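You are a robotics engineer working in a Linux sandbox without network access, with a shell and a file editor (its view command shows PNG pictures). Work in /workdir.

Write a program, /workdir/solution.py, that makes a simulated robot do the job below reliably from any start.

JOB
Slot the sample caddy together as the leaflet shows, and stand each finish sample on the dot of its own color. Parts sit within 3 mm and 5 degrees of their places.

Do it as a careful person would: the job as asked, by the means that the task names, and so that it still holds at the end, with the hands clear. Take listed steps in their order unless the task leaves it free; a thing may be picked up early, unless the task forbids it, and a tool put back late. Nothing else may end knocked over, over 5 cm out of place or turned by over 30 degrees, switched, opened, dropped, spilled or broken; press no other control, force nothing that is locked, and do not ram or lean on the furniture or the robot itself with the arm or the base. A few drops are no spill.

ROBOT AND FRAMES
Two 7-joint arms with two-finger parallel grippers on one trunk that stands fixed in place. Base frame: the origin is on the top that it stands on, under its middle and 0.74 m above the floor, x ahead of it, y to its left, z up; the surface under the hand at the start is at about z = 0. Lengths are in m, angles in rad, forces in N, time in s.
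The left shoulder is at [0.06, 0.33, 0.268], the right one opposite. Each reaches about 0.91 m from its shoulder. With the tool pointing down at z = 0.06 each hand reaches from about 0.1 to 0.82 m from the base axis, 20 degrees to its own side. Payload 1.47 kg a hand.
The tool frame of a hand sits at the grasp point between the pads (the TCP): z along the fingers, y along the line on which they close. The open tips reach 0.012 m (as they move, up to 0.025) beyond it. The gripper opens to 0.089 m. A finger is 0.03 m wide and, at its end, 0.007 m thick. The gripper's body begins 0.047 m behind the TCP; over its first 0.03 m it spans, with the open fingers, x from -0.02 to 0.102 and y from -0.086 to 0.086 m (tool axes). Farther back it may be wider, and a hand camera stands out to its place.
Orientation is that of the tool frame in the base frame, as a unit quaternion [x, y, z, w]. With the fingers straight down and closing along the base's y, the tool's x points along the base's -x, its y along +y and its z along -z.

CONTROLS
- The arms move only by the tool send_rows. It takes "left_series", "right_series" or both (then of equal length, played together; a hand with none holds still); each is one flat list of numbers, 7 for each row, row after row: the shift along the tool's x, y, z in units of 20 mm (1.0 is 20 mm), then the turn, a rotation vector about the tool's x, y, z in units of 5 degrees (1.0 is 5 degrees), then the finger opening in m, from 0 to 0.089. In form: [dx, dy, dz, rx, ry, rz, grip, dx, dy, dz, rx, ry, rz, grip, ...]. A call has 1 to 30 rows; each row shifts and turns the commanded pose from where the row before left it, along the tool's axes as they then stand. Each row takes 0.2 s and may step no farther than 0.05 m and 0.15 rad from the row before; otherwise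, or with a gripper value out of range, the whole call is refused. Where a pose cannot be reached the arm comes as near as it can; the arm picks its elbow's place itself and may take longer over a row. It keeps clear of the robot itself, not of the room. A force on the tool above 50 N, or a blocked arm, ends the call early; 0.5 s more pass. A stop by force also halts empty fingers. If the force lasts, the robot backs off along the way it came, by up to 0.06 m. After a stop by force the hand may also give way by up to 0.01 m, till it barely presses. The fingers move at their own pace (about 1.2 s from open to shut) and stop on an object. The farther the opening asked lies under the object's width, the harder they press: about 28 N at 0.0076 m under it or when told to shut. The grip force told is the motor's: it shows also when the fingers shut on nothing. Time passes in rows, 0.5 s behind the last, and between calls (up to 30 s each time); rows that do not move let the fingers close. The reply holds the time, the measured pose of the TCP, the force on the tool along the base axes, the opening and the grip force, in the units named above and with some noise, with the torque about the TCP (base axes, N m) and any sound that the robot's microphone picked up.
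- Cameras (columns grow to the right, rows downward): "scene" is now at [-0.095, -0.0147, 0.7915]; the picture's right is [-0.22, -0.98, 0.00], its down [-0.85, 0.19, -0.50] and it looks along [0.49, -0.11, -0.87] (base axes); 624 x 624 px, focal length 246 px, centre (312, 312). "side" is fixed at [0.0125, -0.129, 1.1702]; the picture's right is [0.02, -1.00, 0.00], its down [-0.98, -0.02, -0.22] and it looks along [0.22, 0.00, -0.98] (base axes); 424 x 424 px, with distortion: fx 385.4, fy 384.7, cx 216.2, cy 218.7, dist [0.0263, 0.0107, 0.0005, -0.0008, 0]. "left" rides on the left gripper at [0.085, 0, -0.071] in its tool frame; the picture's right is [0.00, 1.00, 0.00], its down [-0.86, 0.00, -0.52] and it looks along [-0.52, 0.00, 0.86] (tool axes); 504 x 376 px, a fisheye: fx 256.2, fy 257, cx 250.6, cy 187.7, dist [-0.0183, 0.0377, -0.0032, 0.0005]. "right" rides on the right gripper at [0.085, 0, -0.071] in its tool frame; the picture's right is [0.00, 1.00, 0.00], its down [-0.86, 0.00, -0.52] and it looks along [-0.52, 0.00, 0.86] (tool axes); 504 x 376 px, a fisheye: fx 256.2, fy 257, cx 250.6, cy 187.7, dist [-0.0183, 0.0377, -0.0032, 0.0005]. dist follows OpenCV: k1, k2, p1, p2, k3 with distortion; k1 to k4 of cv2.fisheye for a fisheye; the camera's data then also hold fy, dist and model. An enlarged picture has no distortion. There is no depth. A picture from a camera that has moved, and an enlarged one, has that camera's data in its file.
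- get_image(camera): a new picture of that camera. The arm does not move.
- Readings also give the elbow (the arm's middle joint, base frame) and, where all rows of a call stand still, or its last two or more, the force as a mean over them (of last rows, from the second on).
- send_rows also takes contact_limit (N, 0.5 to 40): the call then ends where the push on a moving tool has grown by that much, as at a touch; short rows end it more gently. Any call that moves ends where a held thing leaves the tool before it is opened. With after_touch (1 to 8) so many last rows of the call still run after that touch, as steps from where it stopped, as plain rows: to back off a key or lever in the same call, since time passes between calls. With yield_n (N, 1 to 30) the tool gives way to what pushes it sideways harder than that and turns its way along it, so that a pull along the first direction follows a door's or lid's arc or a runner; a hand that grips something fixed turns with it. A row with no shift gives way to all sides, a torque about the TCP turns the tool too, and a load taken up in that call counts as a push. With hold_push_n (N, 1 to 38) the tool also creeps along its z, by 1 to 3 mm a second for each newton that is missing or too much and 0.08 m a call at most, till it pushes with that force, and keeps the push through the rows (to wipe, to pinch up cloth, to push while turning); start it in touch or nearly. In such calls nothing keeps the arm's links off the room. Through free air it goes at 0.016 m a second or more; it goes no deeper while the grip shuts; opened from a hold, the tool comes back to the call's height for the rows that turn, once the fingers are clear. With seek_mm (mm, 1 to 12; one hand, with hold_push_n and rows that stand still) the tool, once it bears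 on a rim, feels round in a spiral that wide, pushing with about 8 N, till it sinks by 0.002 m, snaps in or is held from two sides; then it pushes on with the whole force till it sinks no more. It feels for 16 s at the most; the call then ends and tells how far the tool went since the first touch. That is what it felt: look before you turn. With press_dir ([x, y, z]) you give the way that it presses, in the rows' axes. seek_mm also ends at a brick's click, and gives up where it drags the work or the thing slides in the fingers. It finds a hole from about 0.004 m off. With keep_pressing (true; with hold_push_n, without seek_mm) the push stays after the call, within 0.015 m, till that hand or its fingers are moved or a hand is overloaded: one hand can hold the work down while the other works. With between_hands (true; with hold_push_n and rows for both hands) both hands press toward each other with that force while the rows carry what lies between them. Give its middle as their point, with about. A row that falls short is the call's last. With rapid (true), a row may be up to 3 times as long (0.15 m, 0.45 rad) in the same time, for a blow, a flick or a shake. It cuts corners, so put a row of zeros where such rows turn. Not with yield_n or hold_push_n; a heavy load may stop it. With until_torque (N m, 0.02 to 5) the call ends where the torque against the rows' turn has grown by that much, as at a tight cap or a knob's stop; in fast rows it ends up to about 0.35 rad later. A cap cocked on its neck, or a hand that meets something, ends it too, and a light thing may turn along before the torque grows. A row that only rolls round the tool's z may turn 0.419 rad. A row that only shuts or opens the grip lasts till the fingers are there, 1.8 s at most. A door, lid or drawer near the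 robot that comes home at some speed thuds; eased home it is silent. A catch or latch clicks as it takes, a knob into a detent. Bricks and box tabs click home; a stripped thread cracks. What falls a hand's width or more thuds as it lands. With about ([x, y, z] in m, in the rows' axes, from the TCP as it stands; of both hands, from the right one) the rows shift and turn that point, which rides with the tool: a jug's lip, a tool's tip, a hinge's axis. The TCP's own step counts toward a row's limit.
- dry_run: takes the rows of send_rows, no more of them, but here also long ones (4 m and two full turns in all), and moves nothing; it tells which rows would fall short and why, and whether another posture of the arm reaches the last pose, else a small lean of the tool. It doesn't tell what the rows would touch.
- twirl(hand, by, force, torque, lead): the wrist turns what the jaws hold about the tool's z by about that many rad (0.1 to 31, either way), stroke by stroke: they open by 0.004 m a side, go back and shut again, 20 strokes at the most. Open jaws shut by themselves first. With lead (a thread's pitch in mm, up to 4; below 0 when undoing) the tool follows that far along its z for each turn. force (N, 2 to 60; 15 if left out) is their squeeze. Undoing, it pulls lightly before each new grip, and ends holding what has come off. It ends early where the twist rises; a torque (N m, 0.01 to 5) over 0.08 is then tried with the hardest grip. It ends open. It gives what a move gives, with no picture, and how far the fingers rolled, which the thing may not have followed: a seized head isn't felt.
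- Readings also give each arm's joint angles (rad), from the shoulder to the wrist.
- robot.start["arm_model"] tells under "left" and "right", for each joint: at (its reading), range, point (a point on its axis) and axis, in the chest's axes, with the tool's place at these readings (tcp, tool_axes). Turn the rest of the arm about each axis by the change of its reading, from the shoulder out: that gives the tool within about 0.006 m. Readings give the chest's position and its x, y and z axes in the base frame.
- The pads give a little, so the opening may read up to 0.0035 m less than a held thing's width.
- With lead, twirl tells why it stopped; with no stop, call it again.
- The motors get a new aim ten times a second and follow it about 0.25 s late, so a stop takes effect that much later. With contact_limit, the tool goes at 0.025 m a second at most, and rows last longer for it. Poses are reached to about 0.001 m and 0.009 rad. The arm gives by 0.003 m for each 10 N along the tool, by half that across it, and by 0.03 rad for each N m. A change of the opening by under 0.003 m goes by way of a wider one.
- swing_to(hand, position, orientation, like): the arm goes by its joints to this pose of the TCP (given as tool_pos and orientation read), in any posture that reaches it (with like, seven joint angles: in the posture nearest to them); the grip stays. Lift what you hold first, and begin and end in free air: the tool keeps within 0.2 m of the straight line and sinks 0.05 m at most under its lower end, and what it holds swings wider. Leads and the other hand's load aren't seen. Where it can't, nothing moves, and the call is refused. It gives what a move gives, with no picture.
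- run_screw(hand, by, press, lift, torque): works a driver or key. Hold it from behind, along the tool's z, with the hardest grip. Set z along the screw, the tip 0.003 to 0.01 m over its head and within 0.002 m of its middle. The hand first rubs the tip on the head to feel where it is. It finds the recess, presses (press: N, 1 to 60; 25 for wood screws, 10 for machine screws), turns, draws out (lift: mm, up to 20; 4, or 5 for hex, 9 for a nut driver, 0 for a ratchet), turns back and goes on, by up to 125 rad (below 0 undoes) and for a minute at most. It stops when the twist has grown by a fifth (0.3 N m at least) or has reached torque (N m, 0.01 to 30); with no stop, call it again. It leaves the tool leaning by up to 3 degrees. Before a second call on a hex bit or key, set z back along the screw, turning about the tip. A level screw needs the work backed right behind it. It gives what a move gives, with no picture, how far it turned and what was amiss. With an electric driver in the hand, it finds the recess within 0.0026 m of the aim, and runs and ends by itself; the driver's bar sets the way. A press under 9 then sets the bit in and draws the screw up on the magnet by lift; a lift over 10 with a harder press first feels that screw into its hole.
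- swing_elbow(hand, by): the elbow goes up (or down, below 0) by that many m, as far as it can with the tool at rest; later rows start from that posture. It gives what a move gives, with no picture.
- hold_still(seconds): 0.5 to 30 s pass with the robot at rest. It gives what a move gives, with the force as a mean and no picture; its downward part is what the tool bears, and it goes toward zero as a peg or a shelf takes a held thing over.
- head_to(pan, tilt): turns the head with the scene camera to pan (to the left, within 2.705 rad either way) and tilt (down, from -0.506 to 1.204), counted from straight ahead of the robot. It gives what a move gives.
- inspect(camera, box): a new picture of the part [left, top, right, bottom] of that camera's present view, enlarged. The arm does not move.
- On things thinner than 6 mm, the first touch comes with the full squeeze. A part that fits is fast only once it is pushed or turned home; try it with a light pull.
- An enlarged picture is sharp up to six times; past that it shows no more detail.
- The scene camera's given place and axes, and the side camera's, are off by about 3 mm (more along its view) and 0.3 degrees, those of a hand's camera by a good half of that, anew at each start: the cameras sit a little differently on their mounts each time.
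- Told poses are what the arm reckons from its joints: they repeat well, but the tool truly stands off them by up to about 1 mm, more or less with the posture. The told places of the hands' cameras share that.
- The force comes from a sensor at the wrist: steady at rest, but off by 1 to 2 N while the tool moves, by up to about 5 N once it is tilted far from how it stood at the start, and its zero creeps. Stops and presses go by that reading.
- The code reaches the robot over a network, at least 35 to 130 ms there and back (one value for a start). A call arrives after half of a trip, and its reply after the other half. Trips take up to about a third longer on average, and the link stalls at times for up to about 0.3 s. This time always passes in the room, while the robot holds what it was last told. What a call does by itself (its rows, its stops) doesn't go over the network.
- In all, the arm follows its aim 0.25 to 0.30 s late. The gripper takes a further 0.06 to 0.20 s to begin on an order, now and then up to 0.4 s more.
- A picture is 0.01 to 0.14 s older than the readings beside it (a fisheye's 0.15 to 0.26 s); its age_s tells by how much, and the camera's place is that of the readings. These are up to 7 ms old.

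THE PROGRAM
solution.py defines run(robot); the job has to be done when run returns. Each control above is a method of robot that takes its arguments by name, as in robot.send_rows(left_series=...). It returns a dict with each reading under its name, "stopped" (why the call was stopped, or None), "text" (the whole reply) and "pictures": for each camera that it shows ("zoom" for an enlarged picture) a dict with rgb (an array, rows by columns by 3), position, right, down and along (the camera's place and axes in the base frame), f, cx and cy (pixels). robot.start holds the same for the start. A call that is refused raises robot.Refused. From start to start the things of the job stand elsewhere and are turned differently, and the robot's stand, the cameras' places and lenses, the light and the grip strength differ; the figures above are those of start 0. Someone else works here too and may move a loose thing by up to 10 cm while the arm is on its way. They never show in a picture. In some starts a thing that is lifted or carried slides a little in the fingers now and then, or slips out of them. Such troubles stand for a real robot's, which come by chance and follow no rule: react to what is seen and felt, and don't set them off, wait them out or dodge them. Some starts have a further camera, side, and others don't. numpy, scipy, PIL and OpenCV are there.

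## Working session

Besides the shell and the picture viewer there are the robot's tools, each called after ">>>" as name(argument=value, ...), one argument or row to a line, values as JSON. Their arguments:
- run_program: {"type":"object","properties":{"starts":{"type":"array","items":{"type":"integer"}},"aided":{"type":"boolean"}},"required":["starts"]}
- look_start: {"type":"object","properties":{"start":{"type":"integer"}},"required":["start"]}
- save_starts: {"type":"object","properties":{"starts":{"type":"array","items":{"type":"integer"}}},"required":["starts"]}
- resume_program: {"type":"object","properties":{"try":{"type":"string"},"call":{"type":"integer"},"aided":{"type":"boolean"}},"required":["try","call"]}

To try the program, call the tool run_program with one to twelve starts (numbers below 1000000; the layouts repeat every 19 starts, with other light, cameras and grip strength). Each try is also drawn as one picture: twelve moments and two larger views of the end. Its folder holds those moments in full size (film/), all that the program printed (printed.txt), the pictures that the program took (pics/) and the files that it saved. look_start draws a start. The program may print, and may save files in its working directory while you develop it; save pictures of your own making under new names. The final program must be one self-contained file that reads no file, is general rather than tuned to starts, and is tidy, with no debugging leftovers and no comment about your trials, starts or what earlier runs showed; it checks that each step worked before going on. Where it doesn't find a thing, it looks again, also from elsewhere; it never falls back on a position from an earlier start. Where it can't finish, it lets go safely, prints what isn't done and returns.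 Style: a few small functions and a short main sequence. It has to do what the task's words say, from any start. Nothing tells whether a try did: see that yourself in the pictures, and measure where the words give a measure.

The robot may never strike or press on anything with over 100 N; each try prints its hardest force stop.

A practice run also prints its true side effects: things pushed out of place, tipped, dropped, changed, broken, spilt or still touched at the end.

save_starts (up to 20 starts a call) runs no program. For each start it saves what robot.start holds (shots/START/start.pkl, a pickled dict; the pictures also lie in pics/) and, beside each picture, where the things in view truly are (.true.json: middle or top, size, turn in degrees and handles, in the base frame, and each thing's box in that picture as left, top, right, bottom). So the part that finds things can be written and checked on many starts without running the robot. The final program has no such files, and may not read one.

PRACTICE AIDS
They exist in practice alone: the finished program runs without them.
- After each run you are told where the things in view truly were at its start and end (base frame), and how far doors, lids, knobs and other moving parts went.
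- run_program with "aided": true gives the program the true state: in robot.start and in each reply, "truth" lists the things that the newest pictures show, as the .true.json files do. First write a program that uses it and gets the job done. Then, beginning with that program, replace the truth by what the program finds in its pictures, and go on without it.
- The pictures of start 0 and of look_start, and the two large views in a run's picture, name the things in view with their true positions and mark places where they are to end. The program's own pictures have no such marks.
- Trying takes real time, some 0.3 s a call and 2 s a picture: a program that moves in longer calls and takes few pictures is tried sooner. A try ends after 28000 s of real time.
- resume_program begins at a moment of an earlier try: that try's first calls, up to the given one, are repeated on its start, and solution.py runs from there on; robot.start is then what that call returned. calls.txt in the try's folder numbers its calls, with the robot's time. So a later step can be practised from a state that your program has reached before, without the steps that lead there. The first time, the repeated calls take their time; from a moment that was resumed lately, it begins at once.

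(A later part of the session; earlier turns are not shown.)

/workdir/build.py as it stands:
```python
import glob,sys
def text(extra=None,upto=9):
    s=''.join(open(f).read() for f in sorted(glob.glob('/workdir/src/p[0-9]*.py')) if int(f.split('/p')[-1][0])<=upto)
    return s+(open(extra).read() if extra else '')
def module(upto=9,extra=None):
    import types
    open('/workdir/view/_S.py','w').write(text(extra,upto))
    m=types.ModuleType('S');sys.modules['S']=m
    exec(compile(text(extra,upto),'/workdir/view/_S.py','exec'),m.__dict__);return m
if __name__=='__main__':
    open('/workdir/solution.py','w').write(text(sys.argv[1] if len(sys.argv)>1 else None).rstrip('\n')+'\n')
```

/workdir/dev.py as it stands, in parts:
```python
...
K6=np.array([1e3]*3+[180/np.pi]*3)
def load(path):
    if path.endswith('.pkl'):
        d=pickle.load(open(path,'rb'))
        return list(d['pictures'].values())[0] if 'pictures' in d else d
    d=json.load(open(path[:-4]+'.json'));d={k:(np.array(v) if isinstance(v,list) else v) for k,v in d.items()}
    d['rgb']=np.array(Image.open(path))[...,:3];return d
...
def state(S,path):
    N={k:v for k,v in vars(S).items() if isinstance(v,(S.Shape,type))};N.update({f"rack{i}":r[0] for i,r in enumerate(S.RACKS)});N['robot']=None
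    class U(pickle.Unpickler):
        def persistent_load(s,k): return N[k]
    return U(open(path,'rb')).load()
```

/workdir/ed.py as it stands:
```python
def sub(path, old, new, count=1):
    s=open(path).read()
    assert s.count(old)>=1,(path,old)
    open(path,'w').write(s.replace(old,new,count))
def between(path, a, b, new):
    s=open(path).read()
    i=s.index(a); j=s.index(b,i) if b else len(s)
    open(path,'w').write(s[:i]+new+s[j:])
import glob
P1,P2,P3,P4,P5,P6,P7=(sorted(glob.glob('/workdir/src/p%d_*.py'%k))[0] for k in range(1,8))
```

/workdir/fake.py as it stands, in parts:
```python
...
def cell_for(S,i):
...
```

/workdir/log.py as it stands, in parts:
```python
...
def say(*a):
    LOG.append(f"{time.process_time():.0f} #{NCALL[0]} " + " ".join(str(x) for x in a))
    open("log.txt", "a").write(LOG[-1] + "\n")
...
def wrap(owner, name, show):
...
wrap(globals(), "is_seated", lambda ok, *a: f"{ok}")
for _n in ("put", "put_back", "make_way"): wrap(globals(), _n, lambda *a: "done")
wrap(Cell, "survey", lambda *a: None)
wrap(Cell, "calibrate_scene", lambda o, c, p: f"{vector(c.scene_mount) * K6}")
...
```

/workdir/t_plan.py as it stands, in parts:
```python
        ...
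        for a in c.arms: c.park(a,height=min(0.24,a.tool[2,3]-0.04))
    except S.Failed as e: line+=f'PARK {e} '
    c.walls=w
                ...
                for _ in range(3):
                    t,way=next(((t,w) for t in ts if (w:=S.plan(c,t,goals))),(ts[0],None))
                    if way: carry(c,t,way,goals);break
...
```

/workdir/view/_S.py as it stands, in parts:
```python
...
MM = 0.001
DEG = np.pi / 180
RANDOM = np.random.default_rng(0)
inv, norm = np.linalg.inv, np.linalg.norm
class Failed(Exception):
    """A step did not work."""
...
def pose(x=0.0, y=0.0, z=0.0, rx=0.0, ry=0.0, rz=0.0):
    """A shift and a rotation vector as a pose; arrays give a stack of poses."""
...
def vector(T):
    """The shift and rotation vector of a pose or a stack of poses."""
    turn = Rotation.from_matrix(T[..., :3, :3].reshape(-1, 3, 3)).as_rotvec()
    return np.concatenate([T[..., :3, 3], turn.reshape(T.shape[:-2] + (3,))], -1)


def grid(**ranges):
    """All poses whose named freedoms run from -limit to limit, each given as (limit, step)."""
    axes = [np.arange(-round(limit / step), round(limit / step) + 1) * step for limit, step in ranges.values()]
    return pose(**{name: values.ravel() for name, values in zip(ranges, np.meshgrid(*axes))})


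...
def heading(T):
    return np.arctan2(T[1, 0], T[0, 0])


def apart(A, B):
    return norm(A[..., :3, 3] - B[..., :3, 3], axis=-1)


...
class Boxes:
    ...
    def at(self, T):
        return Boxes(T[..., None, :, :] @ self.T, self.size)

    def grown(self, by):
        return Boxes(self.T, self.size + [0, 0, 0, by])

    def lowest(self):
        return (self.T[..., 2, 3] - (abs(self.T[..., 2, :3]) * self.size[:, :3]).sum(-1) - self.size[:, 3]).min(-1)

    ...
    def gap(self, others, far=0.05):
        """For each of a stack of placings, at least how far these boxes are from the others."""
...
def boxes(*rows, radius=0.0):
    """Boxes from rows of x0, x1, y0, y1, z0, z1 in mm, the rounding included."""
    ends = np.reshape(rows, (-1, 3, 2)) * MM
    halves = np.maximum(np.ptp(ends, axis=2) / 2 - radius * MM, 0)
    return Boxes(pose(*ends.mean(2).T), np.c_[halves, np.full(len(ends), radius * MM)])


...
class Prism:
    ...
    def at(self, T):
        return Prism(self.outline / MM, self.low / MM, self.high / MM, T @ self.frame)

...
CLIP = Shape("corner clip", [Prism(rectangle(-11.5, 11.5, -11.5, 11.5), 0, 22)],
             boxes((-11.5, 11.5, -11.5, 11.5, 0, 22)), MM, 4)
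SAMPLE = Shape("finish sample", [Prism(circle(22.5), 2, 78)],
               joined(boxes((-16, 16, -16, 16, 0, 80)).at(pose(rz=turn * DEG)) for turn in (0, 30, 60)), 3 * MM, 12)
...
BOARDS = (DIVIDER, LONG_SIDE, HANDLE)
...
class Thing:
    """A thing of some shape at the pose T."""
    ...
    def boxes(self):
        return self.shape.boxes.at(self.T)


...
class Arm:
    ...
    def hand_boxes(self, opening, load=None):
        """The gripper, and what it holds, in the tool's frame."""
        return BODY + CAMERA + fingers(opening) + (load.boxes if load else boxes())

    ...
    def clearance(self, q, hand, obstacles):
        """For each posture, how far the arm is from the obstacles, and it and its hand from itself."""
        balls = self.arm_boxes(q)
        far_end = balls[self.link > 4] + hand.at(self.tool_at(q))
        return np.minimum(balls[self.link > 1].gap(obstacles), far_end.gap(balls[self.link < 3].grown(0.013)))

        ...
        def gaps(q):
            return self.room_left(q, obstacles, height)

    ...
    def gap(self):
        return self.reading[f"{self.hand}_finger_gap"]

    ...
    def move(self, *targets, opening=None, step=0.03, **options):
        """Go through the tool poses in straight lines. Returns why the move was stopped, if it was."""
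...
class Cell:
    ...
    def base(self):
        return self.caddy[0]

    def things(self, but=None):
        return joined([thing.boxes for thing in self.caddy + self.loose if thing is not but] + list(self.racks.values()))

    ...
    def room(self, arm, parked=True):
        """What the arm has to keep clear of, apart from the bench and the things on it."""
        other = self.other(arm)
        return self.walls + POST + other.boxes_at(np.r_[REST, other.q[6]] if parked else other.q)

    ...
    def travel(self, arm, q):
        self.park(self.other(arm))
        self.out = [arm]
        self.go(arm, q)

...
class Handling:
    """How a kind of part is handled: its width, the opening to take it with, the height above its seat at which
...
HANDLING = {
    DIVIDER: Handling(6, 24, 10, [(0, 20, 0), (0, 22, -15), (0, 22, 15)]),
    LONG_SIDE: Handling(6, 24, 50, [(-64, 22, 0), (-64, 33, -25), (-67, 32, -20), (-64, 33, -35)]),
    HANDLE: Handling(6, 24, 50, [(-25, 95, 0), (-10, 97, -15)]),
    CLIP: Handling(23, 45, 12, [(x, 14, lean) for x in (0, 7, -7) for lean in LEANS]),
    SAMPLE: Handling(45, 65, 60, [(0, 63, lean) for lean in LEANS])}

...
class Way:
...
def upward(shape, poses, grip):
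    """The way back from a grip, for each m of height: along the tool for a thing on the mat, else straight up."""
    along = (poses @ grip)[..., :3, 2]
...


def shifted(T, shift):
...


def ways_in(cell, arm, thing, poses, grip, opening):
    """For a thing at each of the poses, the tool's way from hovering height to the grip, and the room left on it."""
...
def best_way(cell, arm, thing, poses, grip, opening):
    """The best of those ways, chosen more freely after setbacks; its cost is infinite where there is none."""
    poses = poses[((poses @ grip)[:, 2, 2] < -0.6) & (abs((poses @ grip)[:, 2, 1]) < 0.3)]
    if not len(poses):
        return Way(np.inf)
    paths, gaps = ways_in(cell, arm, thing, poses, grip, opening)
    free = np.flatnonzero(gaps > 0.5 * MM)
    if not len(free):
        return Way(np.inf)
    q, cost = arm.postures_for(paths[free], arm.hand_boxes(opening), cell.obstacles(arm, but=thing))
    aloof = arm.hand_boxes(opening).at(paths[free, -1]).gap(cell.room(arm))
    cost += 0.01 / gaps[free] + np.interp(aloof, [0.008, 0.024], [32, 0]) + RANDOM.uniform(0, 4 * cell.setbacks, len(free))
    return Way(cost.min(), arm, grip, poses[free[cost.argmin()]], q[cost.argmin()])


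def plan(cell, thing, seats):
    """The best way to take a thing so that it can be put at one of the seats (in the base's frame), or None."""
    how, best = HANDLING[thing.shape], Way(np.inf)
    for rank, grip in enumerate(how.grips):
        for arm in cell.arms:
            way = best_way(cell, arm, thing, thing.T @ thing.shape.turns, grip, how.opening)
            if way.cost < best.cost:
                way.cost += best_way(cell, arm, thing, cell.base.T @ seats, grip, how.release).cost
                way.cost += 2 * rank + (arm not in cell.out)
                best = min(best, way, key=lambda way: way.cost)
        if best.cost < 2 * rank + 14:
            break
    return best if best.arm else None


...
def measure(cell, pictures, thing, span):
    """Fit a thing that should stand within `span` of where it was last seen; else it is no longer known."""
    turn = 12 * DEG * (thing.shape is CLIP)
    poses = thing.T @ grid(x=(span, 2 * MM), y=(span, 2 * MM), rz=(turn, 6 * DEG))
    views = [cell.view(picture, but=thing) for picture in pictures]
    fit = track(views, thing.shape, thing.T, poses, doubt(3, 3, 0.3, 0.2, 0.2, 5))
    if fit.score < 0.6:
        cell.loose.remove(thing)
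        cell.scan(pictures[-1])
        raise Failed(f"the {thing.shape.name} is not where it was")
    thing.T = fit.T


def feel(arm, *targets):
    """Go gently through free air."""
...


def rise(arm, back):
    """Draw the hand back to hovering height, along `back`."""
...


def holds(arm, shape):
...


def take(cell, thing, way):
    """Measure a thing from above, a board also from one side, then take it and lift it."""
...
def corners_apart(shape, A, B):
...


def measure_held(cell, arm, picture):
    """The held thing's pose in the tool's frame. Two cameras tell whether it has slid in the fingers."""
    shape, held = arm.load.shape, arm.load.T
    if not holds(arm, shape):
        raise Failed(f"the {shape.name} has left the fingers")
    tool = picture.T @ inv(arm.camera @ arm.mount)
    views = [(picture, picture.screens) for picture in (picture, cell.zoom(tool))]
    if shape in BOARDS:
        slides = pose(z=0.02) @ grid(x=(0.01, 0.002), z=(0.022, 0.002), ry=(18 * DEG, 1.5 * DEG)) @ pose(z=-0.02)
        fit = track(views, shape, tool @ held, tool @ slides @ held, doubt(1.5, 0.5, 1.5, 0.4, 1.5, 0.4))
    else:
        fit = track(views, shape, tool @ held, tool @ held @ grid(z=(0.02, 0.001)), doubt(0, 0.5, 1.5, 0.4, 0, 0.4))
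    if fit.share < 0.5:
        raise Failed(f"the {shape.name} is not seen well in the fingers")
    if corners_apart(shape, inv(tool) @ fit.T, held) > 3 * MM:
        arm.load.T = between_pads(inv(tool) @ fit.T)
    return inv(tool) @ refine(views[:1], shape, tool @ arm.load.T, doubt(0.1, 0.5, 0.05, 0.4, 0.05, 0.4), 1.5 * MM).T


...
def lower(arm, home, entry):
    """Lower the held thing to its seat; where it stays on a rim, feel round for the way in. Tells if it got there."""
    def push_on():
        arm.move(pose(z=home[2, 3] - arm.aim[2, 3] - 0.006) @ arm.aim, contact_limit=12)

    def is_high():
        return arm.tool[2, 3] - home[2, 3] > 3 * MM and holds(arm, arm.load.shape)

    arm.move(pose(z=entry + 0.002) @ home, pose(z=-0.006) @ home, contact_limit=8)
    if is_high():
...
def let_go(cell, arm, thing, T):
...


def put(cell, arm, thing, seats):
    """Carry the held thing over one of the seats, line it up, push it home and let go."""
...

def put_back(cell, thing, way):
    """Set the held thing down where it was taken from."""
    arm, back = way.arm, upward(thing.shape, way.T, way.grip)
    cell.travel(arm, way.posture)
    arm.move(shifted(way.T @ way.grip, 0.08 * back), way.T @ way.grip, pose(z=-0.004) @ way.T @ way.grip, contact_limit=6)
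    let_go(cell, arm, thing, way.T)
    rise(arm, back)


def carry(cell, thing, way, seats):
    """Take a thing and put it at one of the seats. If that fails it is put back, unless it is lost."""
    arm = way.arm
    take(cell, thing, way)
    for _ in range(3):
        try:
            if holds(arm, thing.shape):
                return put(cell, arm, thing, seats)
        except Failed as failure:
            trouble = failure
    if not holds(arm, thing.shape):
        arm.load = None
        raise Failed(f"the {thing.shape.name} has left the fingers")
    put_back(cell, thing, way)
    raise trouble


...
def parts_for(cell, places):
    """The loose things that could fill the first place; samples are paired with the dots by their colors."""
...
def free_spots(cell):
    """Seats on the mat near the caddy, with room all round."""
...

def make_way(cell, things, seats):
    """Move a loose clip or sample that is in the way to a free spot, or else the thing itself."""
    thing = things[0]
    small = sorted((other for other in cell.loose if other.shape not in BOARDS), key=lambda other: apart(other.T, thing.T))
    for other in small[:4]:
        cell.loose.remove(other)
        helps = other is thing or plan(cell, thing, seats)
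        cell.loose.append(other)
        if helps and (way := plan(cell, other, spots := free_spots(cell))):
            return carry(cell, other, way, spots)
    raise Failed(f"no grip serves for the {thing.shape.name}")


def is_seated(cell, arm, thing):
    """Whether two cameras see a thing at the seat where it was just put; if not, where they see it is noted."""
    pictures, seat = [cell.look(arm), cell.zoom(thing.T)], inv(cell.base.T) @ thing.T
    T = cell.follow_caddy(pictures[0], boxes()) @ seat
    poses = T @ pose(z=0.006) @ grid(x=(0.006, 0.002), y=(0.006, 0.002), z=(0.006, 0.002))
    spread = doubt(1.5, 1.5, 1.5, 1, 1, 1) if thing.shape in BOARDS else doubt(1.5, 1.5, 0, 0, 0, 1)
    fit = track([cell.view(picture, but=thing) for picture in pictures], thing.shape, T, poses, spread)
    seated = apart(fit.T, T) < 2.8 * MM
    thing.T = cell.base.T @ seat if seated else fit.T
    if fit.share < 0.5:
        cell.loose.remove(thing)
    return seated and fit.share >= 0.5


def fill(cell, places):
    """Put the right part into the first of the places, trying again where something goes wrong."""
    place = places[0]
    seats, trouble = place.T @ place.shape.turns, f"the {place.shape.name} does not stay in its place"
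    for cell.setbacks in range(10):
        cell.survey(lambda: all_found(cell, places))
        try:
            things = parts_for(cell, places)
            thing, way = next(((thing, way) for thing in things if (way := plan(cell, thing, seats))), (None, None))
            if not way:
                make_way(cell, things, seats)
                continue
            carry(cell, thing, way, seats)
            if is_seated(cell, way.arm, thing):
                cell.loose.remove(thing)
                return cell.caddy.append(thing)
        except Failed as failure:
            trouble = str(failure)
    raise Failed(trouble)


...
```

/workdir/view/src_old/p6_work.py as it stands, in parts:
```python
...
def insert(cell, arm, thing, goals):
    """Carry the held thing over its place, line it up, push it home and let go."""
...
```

```bash
cd /workdir && rm -rf view/src_018 && cp -r src view/src_018 && cat > e1.py <<'EOF'
from ed import *
# own base: soft margin
sub(P3,'far_end.gap(balls[self.link < 3].grown(0.013)))','far_end.gap(balls[self.link < 3].grown(0.006)))')
sub(P6,'''    aloof = arm.hand_boxes(opening).at(paths[free, -1]).gap(cell.room(arm))
    cost += 0.01 / gaps[free] + np.interp(aloof, [0.008, 0.024], [32, 0]) + RANDOM.uniform(0, 4 * cell.setbacks, len(free))
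''','''    aloof = arm.hand_boxes(opening).at(paths[free].reshape(-1, 4, 4)).gap(cell.room(arm) + arm.balls[arm.link < 1])
    cost += 0.01 / gaps[free] + np.interp(aloof.reshape(len(free), -1).min(1), [0.008, 0.02, 0.028], [80, 8, 0])
    cost += RANDOM.uniform(0, 4 * cell.setbacks, len(free))
''')
sub(P6,'''                way.cost += 2 * rank + (arm not in cell.out)
                best = min(best, way, key=lambda way: way.cost)
        if best.cost < 2 * rank + 14:''','''                way.cost += 2 * rank ** 0.8 + (arm not in cell.out)
                best = min(best, way, key=lambda way: way.cost)
        if best.cost < 2 * rank ** 0.8 + 14:''')
sub(P6,'CLIP: Handling(23, 45, 12','CLIP: Handling(23, 33, 12')
sub(P6,'SAMPLE: Handling(45, 65, 60','SAMPLE: Handling(45, 55, 60')
# held fit
sub(P6,'''    if fit.share < 0.5:
        raise Failed(f"the {shape.name} is not seen well in the fingers")
    if corners_apart(shape, inv(tool) @ fit.T, held) > 3 * MM:''','''    if fit.share < 0.5 and shape in BOARDS:
        raise Failed(f"the {shape.name} is not seen well in the fingers")
    if fit.share >= 0.5 and corners_apart(shape, inv(tool) @ fit.T, held) > 3 * MM:''')
# lag correction
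sub(P6,'''        push_on()
    return not is_high() and holds(arm, arm.load.shape)
''','''        push_on()
    lag = (home - arm.tool)[:2, 3]
    if arm.load.shape is SAMPLE and not is_high() and norm(lag) > 0.8 * MM:
        arm.move(pose(z=0.005) @ arm.aim, pose(*lag, 0.005) @ arm.aim)
        push_on()
    return not is_high() and holds(arm, arm.load.shape)
''')
between(P6,'def put_back','ZZZ' and None,'''def put_back(arm, cell, way, back):
    """Set the held thing down where it was taken from or, with no way back, right below the hand."""
    with suppress(Failed):
        cell.travel(arm, way.posture)
        feel(arm, shifted(way.T @ way.grip, 0.08 * back), shifted(way.T @ way.grip, 0.003 * back))
    arm.move(pose(z=-0.004 - arm.load.boxes.at(arm.aim).lowest()) @ arm.aim, contact_limit=6)
    arm.move(opening=HANDLING[arm.load.shape].release)


def carry(cell, thing, way, seats):
    """Take a thing and put it at one of the seats. If that fails, it is put back or has fallen."""
    arm, trouble = way.arm, Failed(f"the {thing.shape.name} has left the fingers")
    take(cell, thing, way)
    for _ in range(3):
        try:
            if holds(arm, thing.shape):
                return put(cell, arm, thing, seats)
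        except Failed as failure:
            trouble = failure
    if holds(arm, thing.shape):
        put_back(cell, thing, way)
    else:
        arm.load = None
        cell.loose.insert(0, thing)
    raise trouble
''')
between(P6,'def put_back','def carry','''def put_back(cell, thing, way):
    """Set the held thing down where it was taken from or, with no way back, right below the hand."""
    arm, back = way.arm, upward(thing.shape, way.T, way.grip)
    with suppress(Failed):
        cell.travel(arm, way.posture)
        feel(arm, shifted(way.T @ way.grip, 0.08 * back), shifted(way.T @ way.grip, 0.003 * back))
    arm.move(pose(z=-0.004 - arm.load.boxes.at(arm.aim).lowest()) @ arm.aim, contact_limit=6)
    let_go(cell, arm, thing, way.T)
    rise(arm, back)


''')
sub(P6,'''    poses = thing.T @ grid(x=(span, 2 * MM), y=(span, 2 * MM), rz=(turn, 6 * DEG))
''','''    poses = thing.T @ grid(x=(span * (3 if thing.shape in BOARDS else 1), 2 * MM), y=(span, 2 * MM), rz=(turn, 6 * DEG))
''')
EOF
python3 e1.py && cat t_samp.py && grep -h "lower\|line_up" runs/018_start45/log.txt | tail -22 | cut -c1-200
```

```text
import sys,glob,re,numpy as np,pickle,build,dev
S=build.module();np.set_printoptions(precision=1,floatmode='fixed',sign=' ')
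V=lambda s:np.array(s.split(),float)
rows=[]
for run in sorted(sum((glob.glob(f'runs/{a}*') for a in sys.argv[1:]),[])):
    L=open(run+'/log.txt').read().split('\n');lag=None
    for i,l in enumerate(L):
        if ' plan ' in l: hand='left' if 'arm left' in l else 'right';lean=V(re.search(r'grip \[(.*?)\]',l).group(1))[4];kind=l.split(' at ')[0].split('plan ')[1]
        if m:=re.search(r'#(\d+) line_up tool off home \[(.*?)\] lag \[(.*?)\]',l):
            tool=pickle.load(open(f'{run}/look_{int(m.group(1)):04d}.pkl','rb'))['tools'][hand];lag=tool[:3,:3]@V(m.group(3))[:3]
        if m:=re.search(r'lower (\w+) off \[(.*?)\]',l): off=V(m.group(2))
        if (m:=re.search(r'#(\d+) is_seated (\w+)',l)) and 'sample' in kind:
            n=int(m.group(1));p,c=dev.look(S,f'{run}/look_{n-1:04d}.pkl');z,_=dev.look(S,f'{run}/look_{n:04d}.pkl')
            th=c.loose[-1];seat=S.inv(c.base.T)@th.T;T=c.follow_caddy(p,S.boxes())@seat
            vs=[c.view(q,but=th) for q in (p,z)]
            f=S.locate(vs,S.SAMPLE,T@S.grid(x=(0.006,0.001),y=(0.006,0.001)),0.0012,S.doubt(1.5,1.5,0,0,0,0))
            e=(f.T-T)[:2,3]*1e3;rest=e-off[:2];t=tool[:2,:2].T@rest
            print(run[-2:],n,hand[0],int(lean),'lag',lag[:2],'off',off,'seen',e,'%.1f'%np.hypot(*e),'rest(tool)',t,'%.2f'%f.share);rows.append([*lag[:2],*off[:2],*e,*t])
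r=np.array(rows);print('mean',r.mean(0),'std',r.std(0).round(2).tolist());print('off-lag',(r[:,2:4]-r[:,:2]).std(0).round(2).tolist())
34 #214 lower True off [ 0.7  -0.31 -0.03]
40 #252 line_up tool off home [ -30.89   -0.21 -107.94   -0.03    0.27    0.29] lag [-0.41 -0.11  0.06  0.13  0.06 -0.02]
40 #256 line_up tool off home [ -4.76   0.22 -16.27   0.11   0.33  -0.09] lag [ 0.02  0.42  0.45 -0.03  0.27  0.29]
40 #257 lower True off [ 0.08  0.31 -0.95]
42 #279 line_up tool off home [  -0.19    0.66 -111.34    0.05    0.27    0.03] lag [ 0.38 -0.1   0.45  0.14  0.33 -0.05]
43 #283 line_up tool off home [  0.43   0.05 -17.93   0.49   0.27  -0.18] lag [ 0.25 -0.16 -0.04  0.05  0.27  0.03]
43 #284 lower True off [ 0.72 -0.21 -0.67]
44 #303 line_up tool off home [   0.31    0.71 -111.16    0.35   -0.24   -0.01] lag [-0.07  0.45  0.01  0.23 -0.04 -0.05]
45 #307 line_up tool off home [  0.21   0.35 -18.01  -0.1   -0.    -0.34] lag [ 0.11  0.23 -0.16 -0.21 -0.1  -0.13]
45 #308 lower True off [ 0.6  -0.41 -1.29]
47 #330 line_up tool off home [  -0.39    1.29 -112.32    0.05   -0.2    -0.35] lag [-0.14  0.   -0.02 -0.01 -0.21 -0.24]
48 #334 line_up tool off home [  0.51   0.34 -18.15  -0.05  -0.07  -0.  ] lag [ 0.1   0.52 -0.02  0.18  0.14  0.11]
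48 #335 lower True off [ 0.21  0.05 -0.05]
50 #355 line_up tool off home [  39.67    3.85 -144.83    0.6     0.03    0.18] lag [-0.29  0.23  0.09 -0.06  0.04  0.04]
51 #359 line_up tool off home [ 16.73  -0.21 -63.71  -0.18  -0.04   0.07] lag [ 0.06 -0.2  -0.09  0.15 -0.07  0.12]
51 #360 lower True off [0.53 0.14 0.37]
55 #381 line_up tool off home [  -1.15    1.99 -149.77    0.33   -0.03    0.15] lag [-0.62 -0.02  0.21  0.    0.08  0.04]
55 #385 line_up tool off home [  0.09   0.51 -66.05   0.36  -0.05   0.1 ] lag [ 0.36 -0.06  0.02  0.33 -0.03  0.15]
55 #386 lower True off [0.08 0.1  0.45]
58 #407 line_up tool off home [  39.5     0.76 -144.56   -0.12   -0.2    -0.37] lag [ 0.35  0.05  0.45 -0.16 -0.08 -0.26]
58 #411 line_up tool off home [ 17.97  -0.4  -62.87  -0.12  -0.16   0.2 ] lag [ 0.87  0.01  0.39 -0.19 -0.19  0.13]
58 #412 lower True off [-0.18  1.49 -0.02]
```

```bash
cd /workdir && (timeout 500 python3 t_plan.py 13 0 1 2 3 4 5 6 7 8 > /tmp/a.txt 2>&1 & timeout 500 python3 t_plan.py 9 10 11 12 14 15 16 17 18 > /tmp/b.txt 2>&1; wait; cat /tmp/a.txt /tmp/b.txt)
```

```text
13:  dL0(7) dL0(5) dL0(6) dL0(5) sL0(7) sR1(12) pR0(5) cL1(16) cL0(9) cL2(17) sR0(9) sR0(7) sL0(9) sR0(8) sR0(8) sR0(8) 14s swings 42
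0:  dL0(7) dL0(5) dL0(6) dL0(6) sL0(8) sR2(15) pR0(5) cR0(10) cR0(9) cL0(11) cR0(11) sL0(8) sL0(7) sR0(8) sR0(8) sR0(8) 14s swings 44
1:  dL0(7) dL0(6) dL0(6) dL0(6) sR0(9) sR1(11) pR0(5) cL1(15) cR1(16) cL2(21) cR2(18) sR0(6) sR0(8) sR0(6) sR1(19) sR0(8) 12s swings 43
2:  dL0(7) dL0(6) dL0(6) dL0(6) sL0(7) sL1(11) pL0(5) cL0(10) cL0(9) cL12(25) cL0(10) sL0(7) sL0(8) sR0(8) sL0(9) sL0(7) 13s swings 40
3:  dL0(7) dL0(6) dL0(6) dL0(6) sL0(7) sL1(11) pL0(5) cL0(9) cL0(9) cL0(9) cL2(16) sL0(7) sL0(7) sL0(6) sL0(8) sR0(9) 12s swings 37
4:  dL0(7) dL0(6) dL0(6) dL0(5) sL0(7) sL1(11) pL0(5) cL2(22) cR10(25) cL1(16) cL0(10) sL0(7) sR0(9) sL0(8) sL0(8) sL0(8) 39s swings 44
5:  dR0(7) dR0(5) dR0(5) dL0(7) sL0(7) sR1(12) pR0(5) cL1(20) cL2(16) cR1(17) cL1(15) sL0(7) sL0(8) sR0(8) sR0(9) sR0(7) 14s swings 43
6:  dL0(7) dL0(5) dL0(5) dL0(5) sL0(7) sL1(11) pL0(5) cL0(15) cR0(15) cR0(9) cL2(17) sL0(7) sL0(7) sL0(6) sL0(7) sL0(8) 13s swings 39
7:  dL0(7) dL0(6) dL0(5) dL0(5) sL0(7) sL1(11) pL0(5) cL2(16) cL0(9) cL0(10) cL12(65) sL1(12) sL0(8) sL0(7) sL0(8) sR0(9) 13s swings 38
8:  dL0(7) dL0(6) dL0(6) dL0(6) sL0(7) sL1(11) pL0(5) cL0(9) cL0(9) cL0(10) cL12(25) sL1(10) sL0(8) sL0(7) sL0(8) sL0(8) 12s swings 36
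9:  dL0(7) dL0(5) dL0(5) dL0(5) sL0(7) sL1(11) pL0(5) cL0(10) cL1(14) cL0(9) cL0(9) sL0(6) sL0(7) sL0(7) sL0(8) sL0(7) 12s swings 36
10:  dR0(7) dR0(5) dR0(5) dL0(7) sL0(7) sR1(12) pR0(5) cL0(11) cR1(17) cR0(11) cL1(15) sL0(7) sL0(8) sR0(8) sR0(8) sR0(7) 13s swings 44
11:  dL0(7) dL0(5) dL0(5) dL0(5) sL0(7) sL1(11) pL0(5) cL0(10) cL0(9) cL0(11) cL2(24) sL0(6) sL0(8) sL0(6) sR0(9) sL0(9) 12s swings 40
12:  dR0(7) dR0(5) dR0(5) dL0(7) sL0(7) sR1(12) pR0(5) cL2(21) cR0(12) cR0(10) cL0(11) sR2(11) sL0(9) sR0(8) sL0(9) sL0(7) 13s swings 47
14:  dL0(7) dL0(6) dL0(6) dL0(6) sR0(9) sR1(11) pR0(5) cR0(10) cL0(10) cR1(18) sR0(7) sR0(7) sL0(9) sR0(8) sR0(8) sL0(9) 15s swings 45
15:  dR0(7) dR0(5) dR0(5) dL0(7) sL0(7) sR1(12) pR0(5) cL0(11) cL0(9) cL2(16) cR1(18) sR1(8) sL0(9) sR0(8) sL0(9) sR0(9) 14s swings 45
16:  dL0(7) dL0(5) dL0(5) dL0(5) sL0(7) sL1(11) pL0(5) cL0(10) cL0(9) cL0(10) cL0(10) sL0(6) sL0(7) sL0(6) sL0(8) sL0(8) 10s swings 35
17:  dR0(7) dL0(7) dL0(6) dL0(6) sL0(7) sL1(11) pL0(5) cL0(10) cL0(9) cL0(10) cL2(16) sL0(6) sL0(8) sR0(8) sL0(10) sR0(9) 13s swings 40
18:  dL0(7) dL0(6) dL0(6) dL0(6) sL0(7) sL1(11) pL0(5) cL0(9) cL1(16) cL0(93) cL0(10) sL0(7) sL0(7) sL0(7) sL0(7) sL0(8) 10s swings 36
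```

```bash
cd /workdir && cat > t6.py <<'EOF'
import build,time,fake,sys
from dev import *
S=build.module();MM=S.MM
for i in (7,18,13,4):
    c=fake.cell_for(S,i)
    for a in c.arms: a.reading[f'{a.hand}_joint angles']=[*S.REST,0.]
    c.out=[]
    if i==13: c.loose.append(S.Thing(S.CLIP,S.pose(0.059,-0.431,rz=float(sys.argv[1]) if len(sys.argv)>1 else 0.3)))
    for t in c.loose:
        if t.shape is S.CLIP:
            how=S.HANDLING[S.CLIP];rows=[]
            for k,g in enumerate(how.grips):
                for arm in c.arms:
                    w=S.best_way(c,arm,t,t.T@t.shape.turns,g,how.opening)
                    if w.arm and np.isfinite(w.cost):
                        paths,gaps=S.ways_in(c,arm,t,w.T[None],g,how.opening)
                        h=arm.hand_boxes(how.opening).at(paths[0])
                        rows.append((round(w.cost),k,arm.hand[0],'room %.0f own %.0f things %.1f'%(h.gap(c.room(arm)).min()*1e3,h.gap(arm.balls[arm.link<1]).min()*1e3,gaps[0]*1e3)))
            rows.sort()
            if not rows or rows[0][0]>8: print(i,t.T[:2,3],S.heading(t.T),rows[:8])
EOF
python3 t6.py; grep -A18 "prepare" runs/018_start51/log.txt | grep clip
```

```text
7 [0.06 0.07] 1.7627825445142729 [(46, 12, 'l', 'room 15 own 50 things 3.3'), (46, 12, 'r', 'room 15 own 50 things 3.3'), (87, 14, 'r', 'room 9 own 50 things 1.0'), (88, 14, 'l', 'room 9 own 50 things 1.0')]
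18 [0.13 0.03] 1.6406094968746698 [(83, 14, 'l', 'room 9 own 50 things 1.3'), (83, 14, 'r', 'room 9 own 50 things 1.3'), (86, 0, 'l', 'room 9 own 50 things 1.0'), (86, 0, 'r', 'room 9 own 50 things 1.0'), (86, 7, 'l', 'room 9 own 50 things 1.0'), (86, 7, 'r', 'room 9 own 50 things 1.0')]
13 [ 0.18 -0.34] -2.426007660272118 []
13 [ 0.06 -0.43] 0.30000000000000004 []
corner clip [166.78 -65.24   5.53] [ 0.19 -0.09 -0.32]
corner clip [  58.95 -431.04   30.96] [-0.15 -0.41 -0.58]
corner clip [ 178.97 -333.18   45.17] [-0.07 -0.38 -0.64]
corner clip [ 151.25 -247.96    2.25] [-0.27 -0.56 -0.76]
```

```bash
cd /workdir && cat > t6.py <<'EOF'
import build,time,fake,sys,glob
from dev import *
S=build.module();MM=S.MM
fs=sorted(glob.glob('runs/018_start51/state_*'));print(fs[-4:])
c,places=state(S,fs[-1])
for t in c.loose:
    print(t.shape.name,S.vector(t.T)*K6)
    if t.shape is S.CLIP:
        how=S.HANDLING[S.CLIP];rows=[]
        for k,g in enumerate(how.grips):
            for arm in c.arms:
                for T in t.T@t.shape.turns:
                    w=S.best_way(c,arm,t,T[None],g,how.opening)
                    paths,gaps=S.ways_in(c,arm,t,T[None],g,how.opening)
                    h=arm.hand_boxes(how.opening).at(paths[0])
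                    if gaps[0]>0.0005: rows.append((round(min(w.cost,999)),k,arm.hand[0],'room %.0f own %.0f things %.1f'%(h.gap(c.room(arm)).min()*1e3,h.gap(arm.balls[arm.link<1]).min()*1e3,gaps[0]*1e3)))
        rows.sort()
        print(*rows[:30],sep='\n')
        w=S.plan(c,t,places[0].T@S.CLIP.turns);print(w and (w.cost,w.arm.hand,S.vector(w.grip@S.inv(S.DOWN))*K6))
EOF
python3 t6.py
```

```text
['runs/018_start51/state_07_218.pkl', 'runs/018_start51/state_08_242.pkl', 'runs/018_start51/state_09_267.pkl', 'runs/018_start51/state_10_291.pkl']
finish sample [518.52 284.94  -0.     0.    -0.     0.07]
finish sample [252.05 315.47  -0.     0.    -0.    -0.02]
finish sample [201.48  56.52  -0.    -0.    -0.     0.26]
finish sample [217.46 209.12  -0.    -0.    -0.    -0.04]
corner clip [  58.95 -431.04    0.     -0.     -0.     30.96]
(16, 18, 'r', 'room 30 own 20 things 6.6')
(49, 12, 'r', 'room 30 own 15 things 3.3')
(999, 0, 'r', 'room 50 own -13 things 14.4')
(999, 0, 'r', 'room 50 own -3 things 14.4')
(999, 0, 'r', 'room 50 own -9 things 14.4')
(999, 0, 'r', 'room 50 own -9 things 14.4')
(999, 1, 'r', 'room 50 own -12 things 10.4')
(999, 1, 'r', 'room 50 own -33 things 10.4')
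(999, 1, 'r', 'room 50 own -37 things 10.4')
(999, 1, 'r', 'room 50 own 6 things 10.4')
(999, 2, 'l', 'room 11 own 50 things 3.5')
(999, 2, 'r', 'room 50 own -33 things 10.4')
(999, 2, 'r', 'room 50 own -37 things 10.4')
(999, 2, 'r', 'room 50 own 11 things 10.4')
(999, 2, 'r', 'room 50 own 6 things 10.4')
(999, 3, 'l', 'room 9 own 50 things 0.5')
(999, 3, 'r', 'room 50 own -34 things 6.6')
(999, 3, 'r', 'room 50 own -55 things 6.6')
(999, 3, 'r', 'room 50 own 1 things 6.6')
(999, 3, 'r', 'room 50 own 9 things 6.6')
(999, 4, 'l', 'room 13 own 50 things 5.5')
(999, 4, 'l', 'room 9 own 50 things 0.5')
(999, 4, 'r', 'room 36 own 13 things 6.6')
(999, 4, 'r', 'room 50 own -34 things 6.6')
(999, 4, 'r', 'room 50 own -55 things 6.6')
(999, 4, 'r', 'room 50 own 9 things 6.6')
(999, 5, 'l', 'room 11 own 50 things 3.1')
(999, 5, 'r', 'room 34 own 11 things 3.3')
(999, 5, 'r', 'room 50 own -34 things 3.3')
(999, 5, 'r', 'room 50 own -54 things 3.3')
(np.float64(76.33097214892226), 'right', array([24.68,  0.  , 31.68,  0.  , 45.  ,  0.  ]))
finish sample [ 294.39 -448.83   -0.      0.     -0.      0.01]
finish sample [ 320.84 -555.01   -0.      0.     -0.      0.  ]
```

```bash
cd /workdir && cat > e2.py <<'EOF'
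from ed import *
sub(P6,'''(in the base's frame), or None."""''','''(in the base's frame)."""''')
sub(P6,'''    return best if best.arm else None
''','''    return best
''')
between(P7,'def make_way','def is_seated','''def next_move(cell, things, seats):
    """Which thing to carry, how, and to which seats: one of the things to its place or,
    where that is much harder, that thing or a small one beside it to a free spot first."""
    moves = []
    for thing in things:
        way = plan(cell, thing, seats)
        if way.cost < 40:
            return thing, way, seats
        moves.append((way.cost, thing, way, seats))
    thing, spots = things[0], free_spots(cell)
    for other in sorted(cell.loose, key=lambda other: apart(other.T, thing.T))[:4]:
        if other.shape not in BOARDS:
            way = plan(cell, other, spots)
            cell.loose.remove(other)
            moves.append((way.cost + (15 if other is thing else plan(cell, thing, seats).cost), other, way, spots))
            cell.loose.append(other)
    cost, *move = min(moves, key=lambda move: move[0])
    if np.isinf(cost):
        raise Failed(f"no grip serves for the {thing.shape.name}")
    return move


''')
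between(P7,'''            things = parts_for(cell, places)
''','''                cell.loose.remove(thing)
                return cell.caddy''','''            thing, way, goals = next_move(cell, parts_for(cell, places), seats)
            carry(cell, thing, way, goals)
            if goals is seats and is_seated(cell, way.arm, thing):
''')
sub('log.py','("put", "put_back", "make_way")','("put", "put_back")')
sub('log.py','''wrap(Cell, "survey"''','''wrap(globals(), "next_move", lambda m, c, things, seats: None if m[2] is seats else "RELAY FAILED-like")
_between = between_pads
def between_pads(T):
    import sys
    f = sys._getframe(1)
    if f.f_code.co_name == "measure_held": say("SLID (FAILED-like)", f.f_locals["shape"].name, vector(inv(f.f_locals["held"]) @ _between(T)) * K6)
    return _between(T)
wrap(Cell, "survey"''')
between('t_plan.py','                    t,way=next','            except S.Failed','''                    t,way,g=S.next_move(c,ts,goals);carry(c,t,way,g)
                    if g is goals: break
                    line+=' RELAY'
''')
EOF
python3 e2.py && cat > t6.py <<'EOF'
import build,time,fake,sys,glob
from dev import *
S=build.module();MM=S.MM
fs=sorted(glob.glob('runs/018_start51/state_*'))
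for k in range(3):
    c,places=state(S,fs[-1]);t0=time.time()
    seats=places[0].T@S.CLIP.turns
    t,w,g=S.next_move(c,S.parts_for(c,places),seats);print(g is seats,w.cost,w.arm.hand,S.vector(w.grip@S.inv(S.DOWN))*K6,time.time()-t0)
    print((c.base.T@S.free_spots(c))[::8,:2,3])
EOF
python3 t6.py; timeout 400 python3 t_plan.py 7 18 13
```

```text
False 4.802798452029604 left [-0.  0. 87.  0.  0.  0.] 11.073161125183105
[[ 0.14 -0.13]
 [ 0.14 -0.16]
 [ 0.11 -0.16]
 [ 0.07 -0.16]]
True 45.273546666326624 right [-19.5    0.    35.65   0.   -30.     0.  ] 10.962655067443848
[[ 0.14 -0.13]
 [ 0.14 -0.16]
 [ 0.11 -0.16]
 [ 0.07 -0.16]]
True 45.2588300653542 right [-19.5    0.    35.65   0.   -30.     0.  ] 11.027103185653687
[[ 0.14 -0.13]
 [ 0.14 -0.16]
 [ 0.11 -0.16]
 [ 0.07 -0.16]]
7:  dL0(7) dL0(6) dL0(6) dL0(6) sL0(7) sL1(11) pL0(5) cL2(16) cL0(9) cL0(9) cL12(65) sR2(11) sL0(9) sL0(7) sL0(8) sR0(9) 19s swings 43
18:  dL0(7) dL0(6) dL0(6) dL0(5) sL0(7) sL1(11) pL0(5) cL0(9) cL2(16) cL0(11) sL0(7) RELAY cL2(17) sL0(8) sL0(7) sL0(7) sL0(7) sL0(10) 24s swings 37
13:  dL0(7) dL0(6) dL0(6) dL0(5) sL0(8) sR1(12) pR0(5) cL1(16) cL0(9) cL2(17) sR0(9) sR0(7) sL0(9) sR0(8) sR0(8) sR0(8) 14s swings 43
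```

```bash
cd /workdir && cat > e3.py <<'EOF'
from ed import *
sub(P7,'''    for other in sorted(cell.loose, key=lambda other: apart(other.T, thing.T))[:4]:
        if other.shape not in BOARDS:
            way = plan(cell, other, spots)
            cell.loose.remove(other)
            moves.append((way.cost + (15 if other is thing else plan(cell, thing, seats).cost), other, way, spots))
            cell.loose.append(other)
''','''    for other in [other for other in cell.loose if other.shape not in BOARDS and apart(other.T, thing.T) < 0.2]:
        way = plan(cell, other, spots)
        cell.loose.remove(other)
        moves.append((way.cost + 30 + (other is not thing and plan(cell, thing, seats).cost), other, way, spots))
        cell.loose.append(other)
''')
EOF
python3 e3.py && python3 t6.py && python3 build.py log.py && python3 -c "import solution"
```

```text
False 41.30665931582659 right [-19.5    0.    35.65   0.   -30.     0.  ] 4.335526704788208
[[ 0.14 -0.13]
 [ 0.14 -0.16]
 [ 0.11 -0.16]
 [ 0.07 -0.16]]
True 45.37481222431724 right [-19.5    0.    35.65   0.   -30.     0.  ] 4.173037528991699
[[ 0.14 -0.13]
 [ 0.14 -0.16]
 [ 0.11 -0.16]
 [ 0.07 -0.16]]
True 45.51881879238088 right [-19.5    0.    35.65   0.   -30.     0.  ] 4.192539215087891
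[[ 0.14 -0.13]
 [ 0.14 -0.16]
 [ 0.11 -0.16]
 [ 0.07 -0.16]]
```

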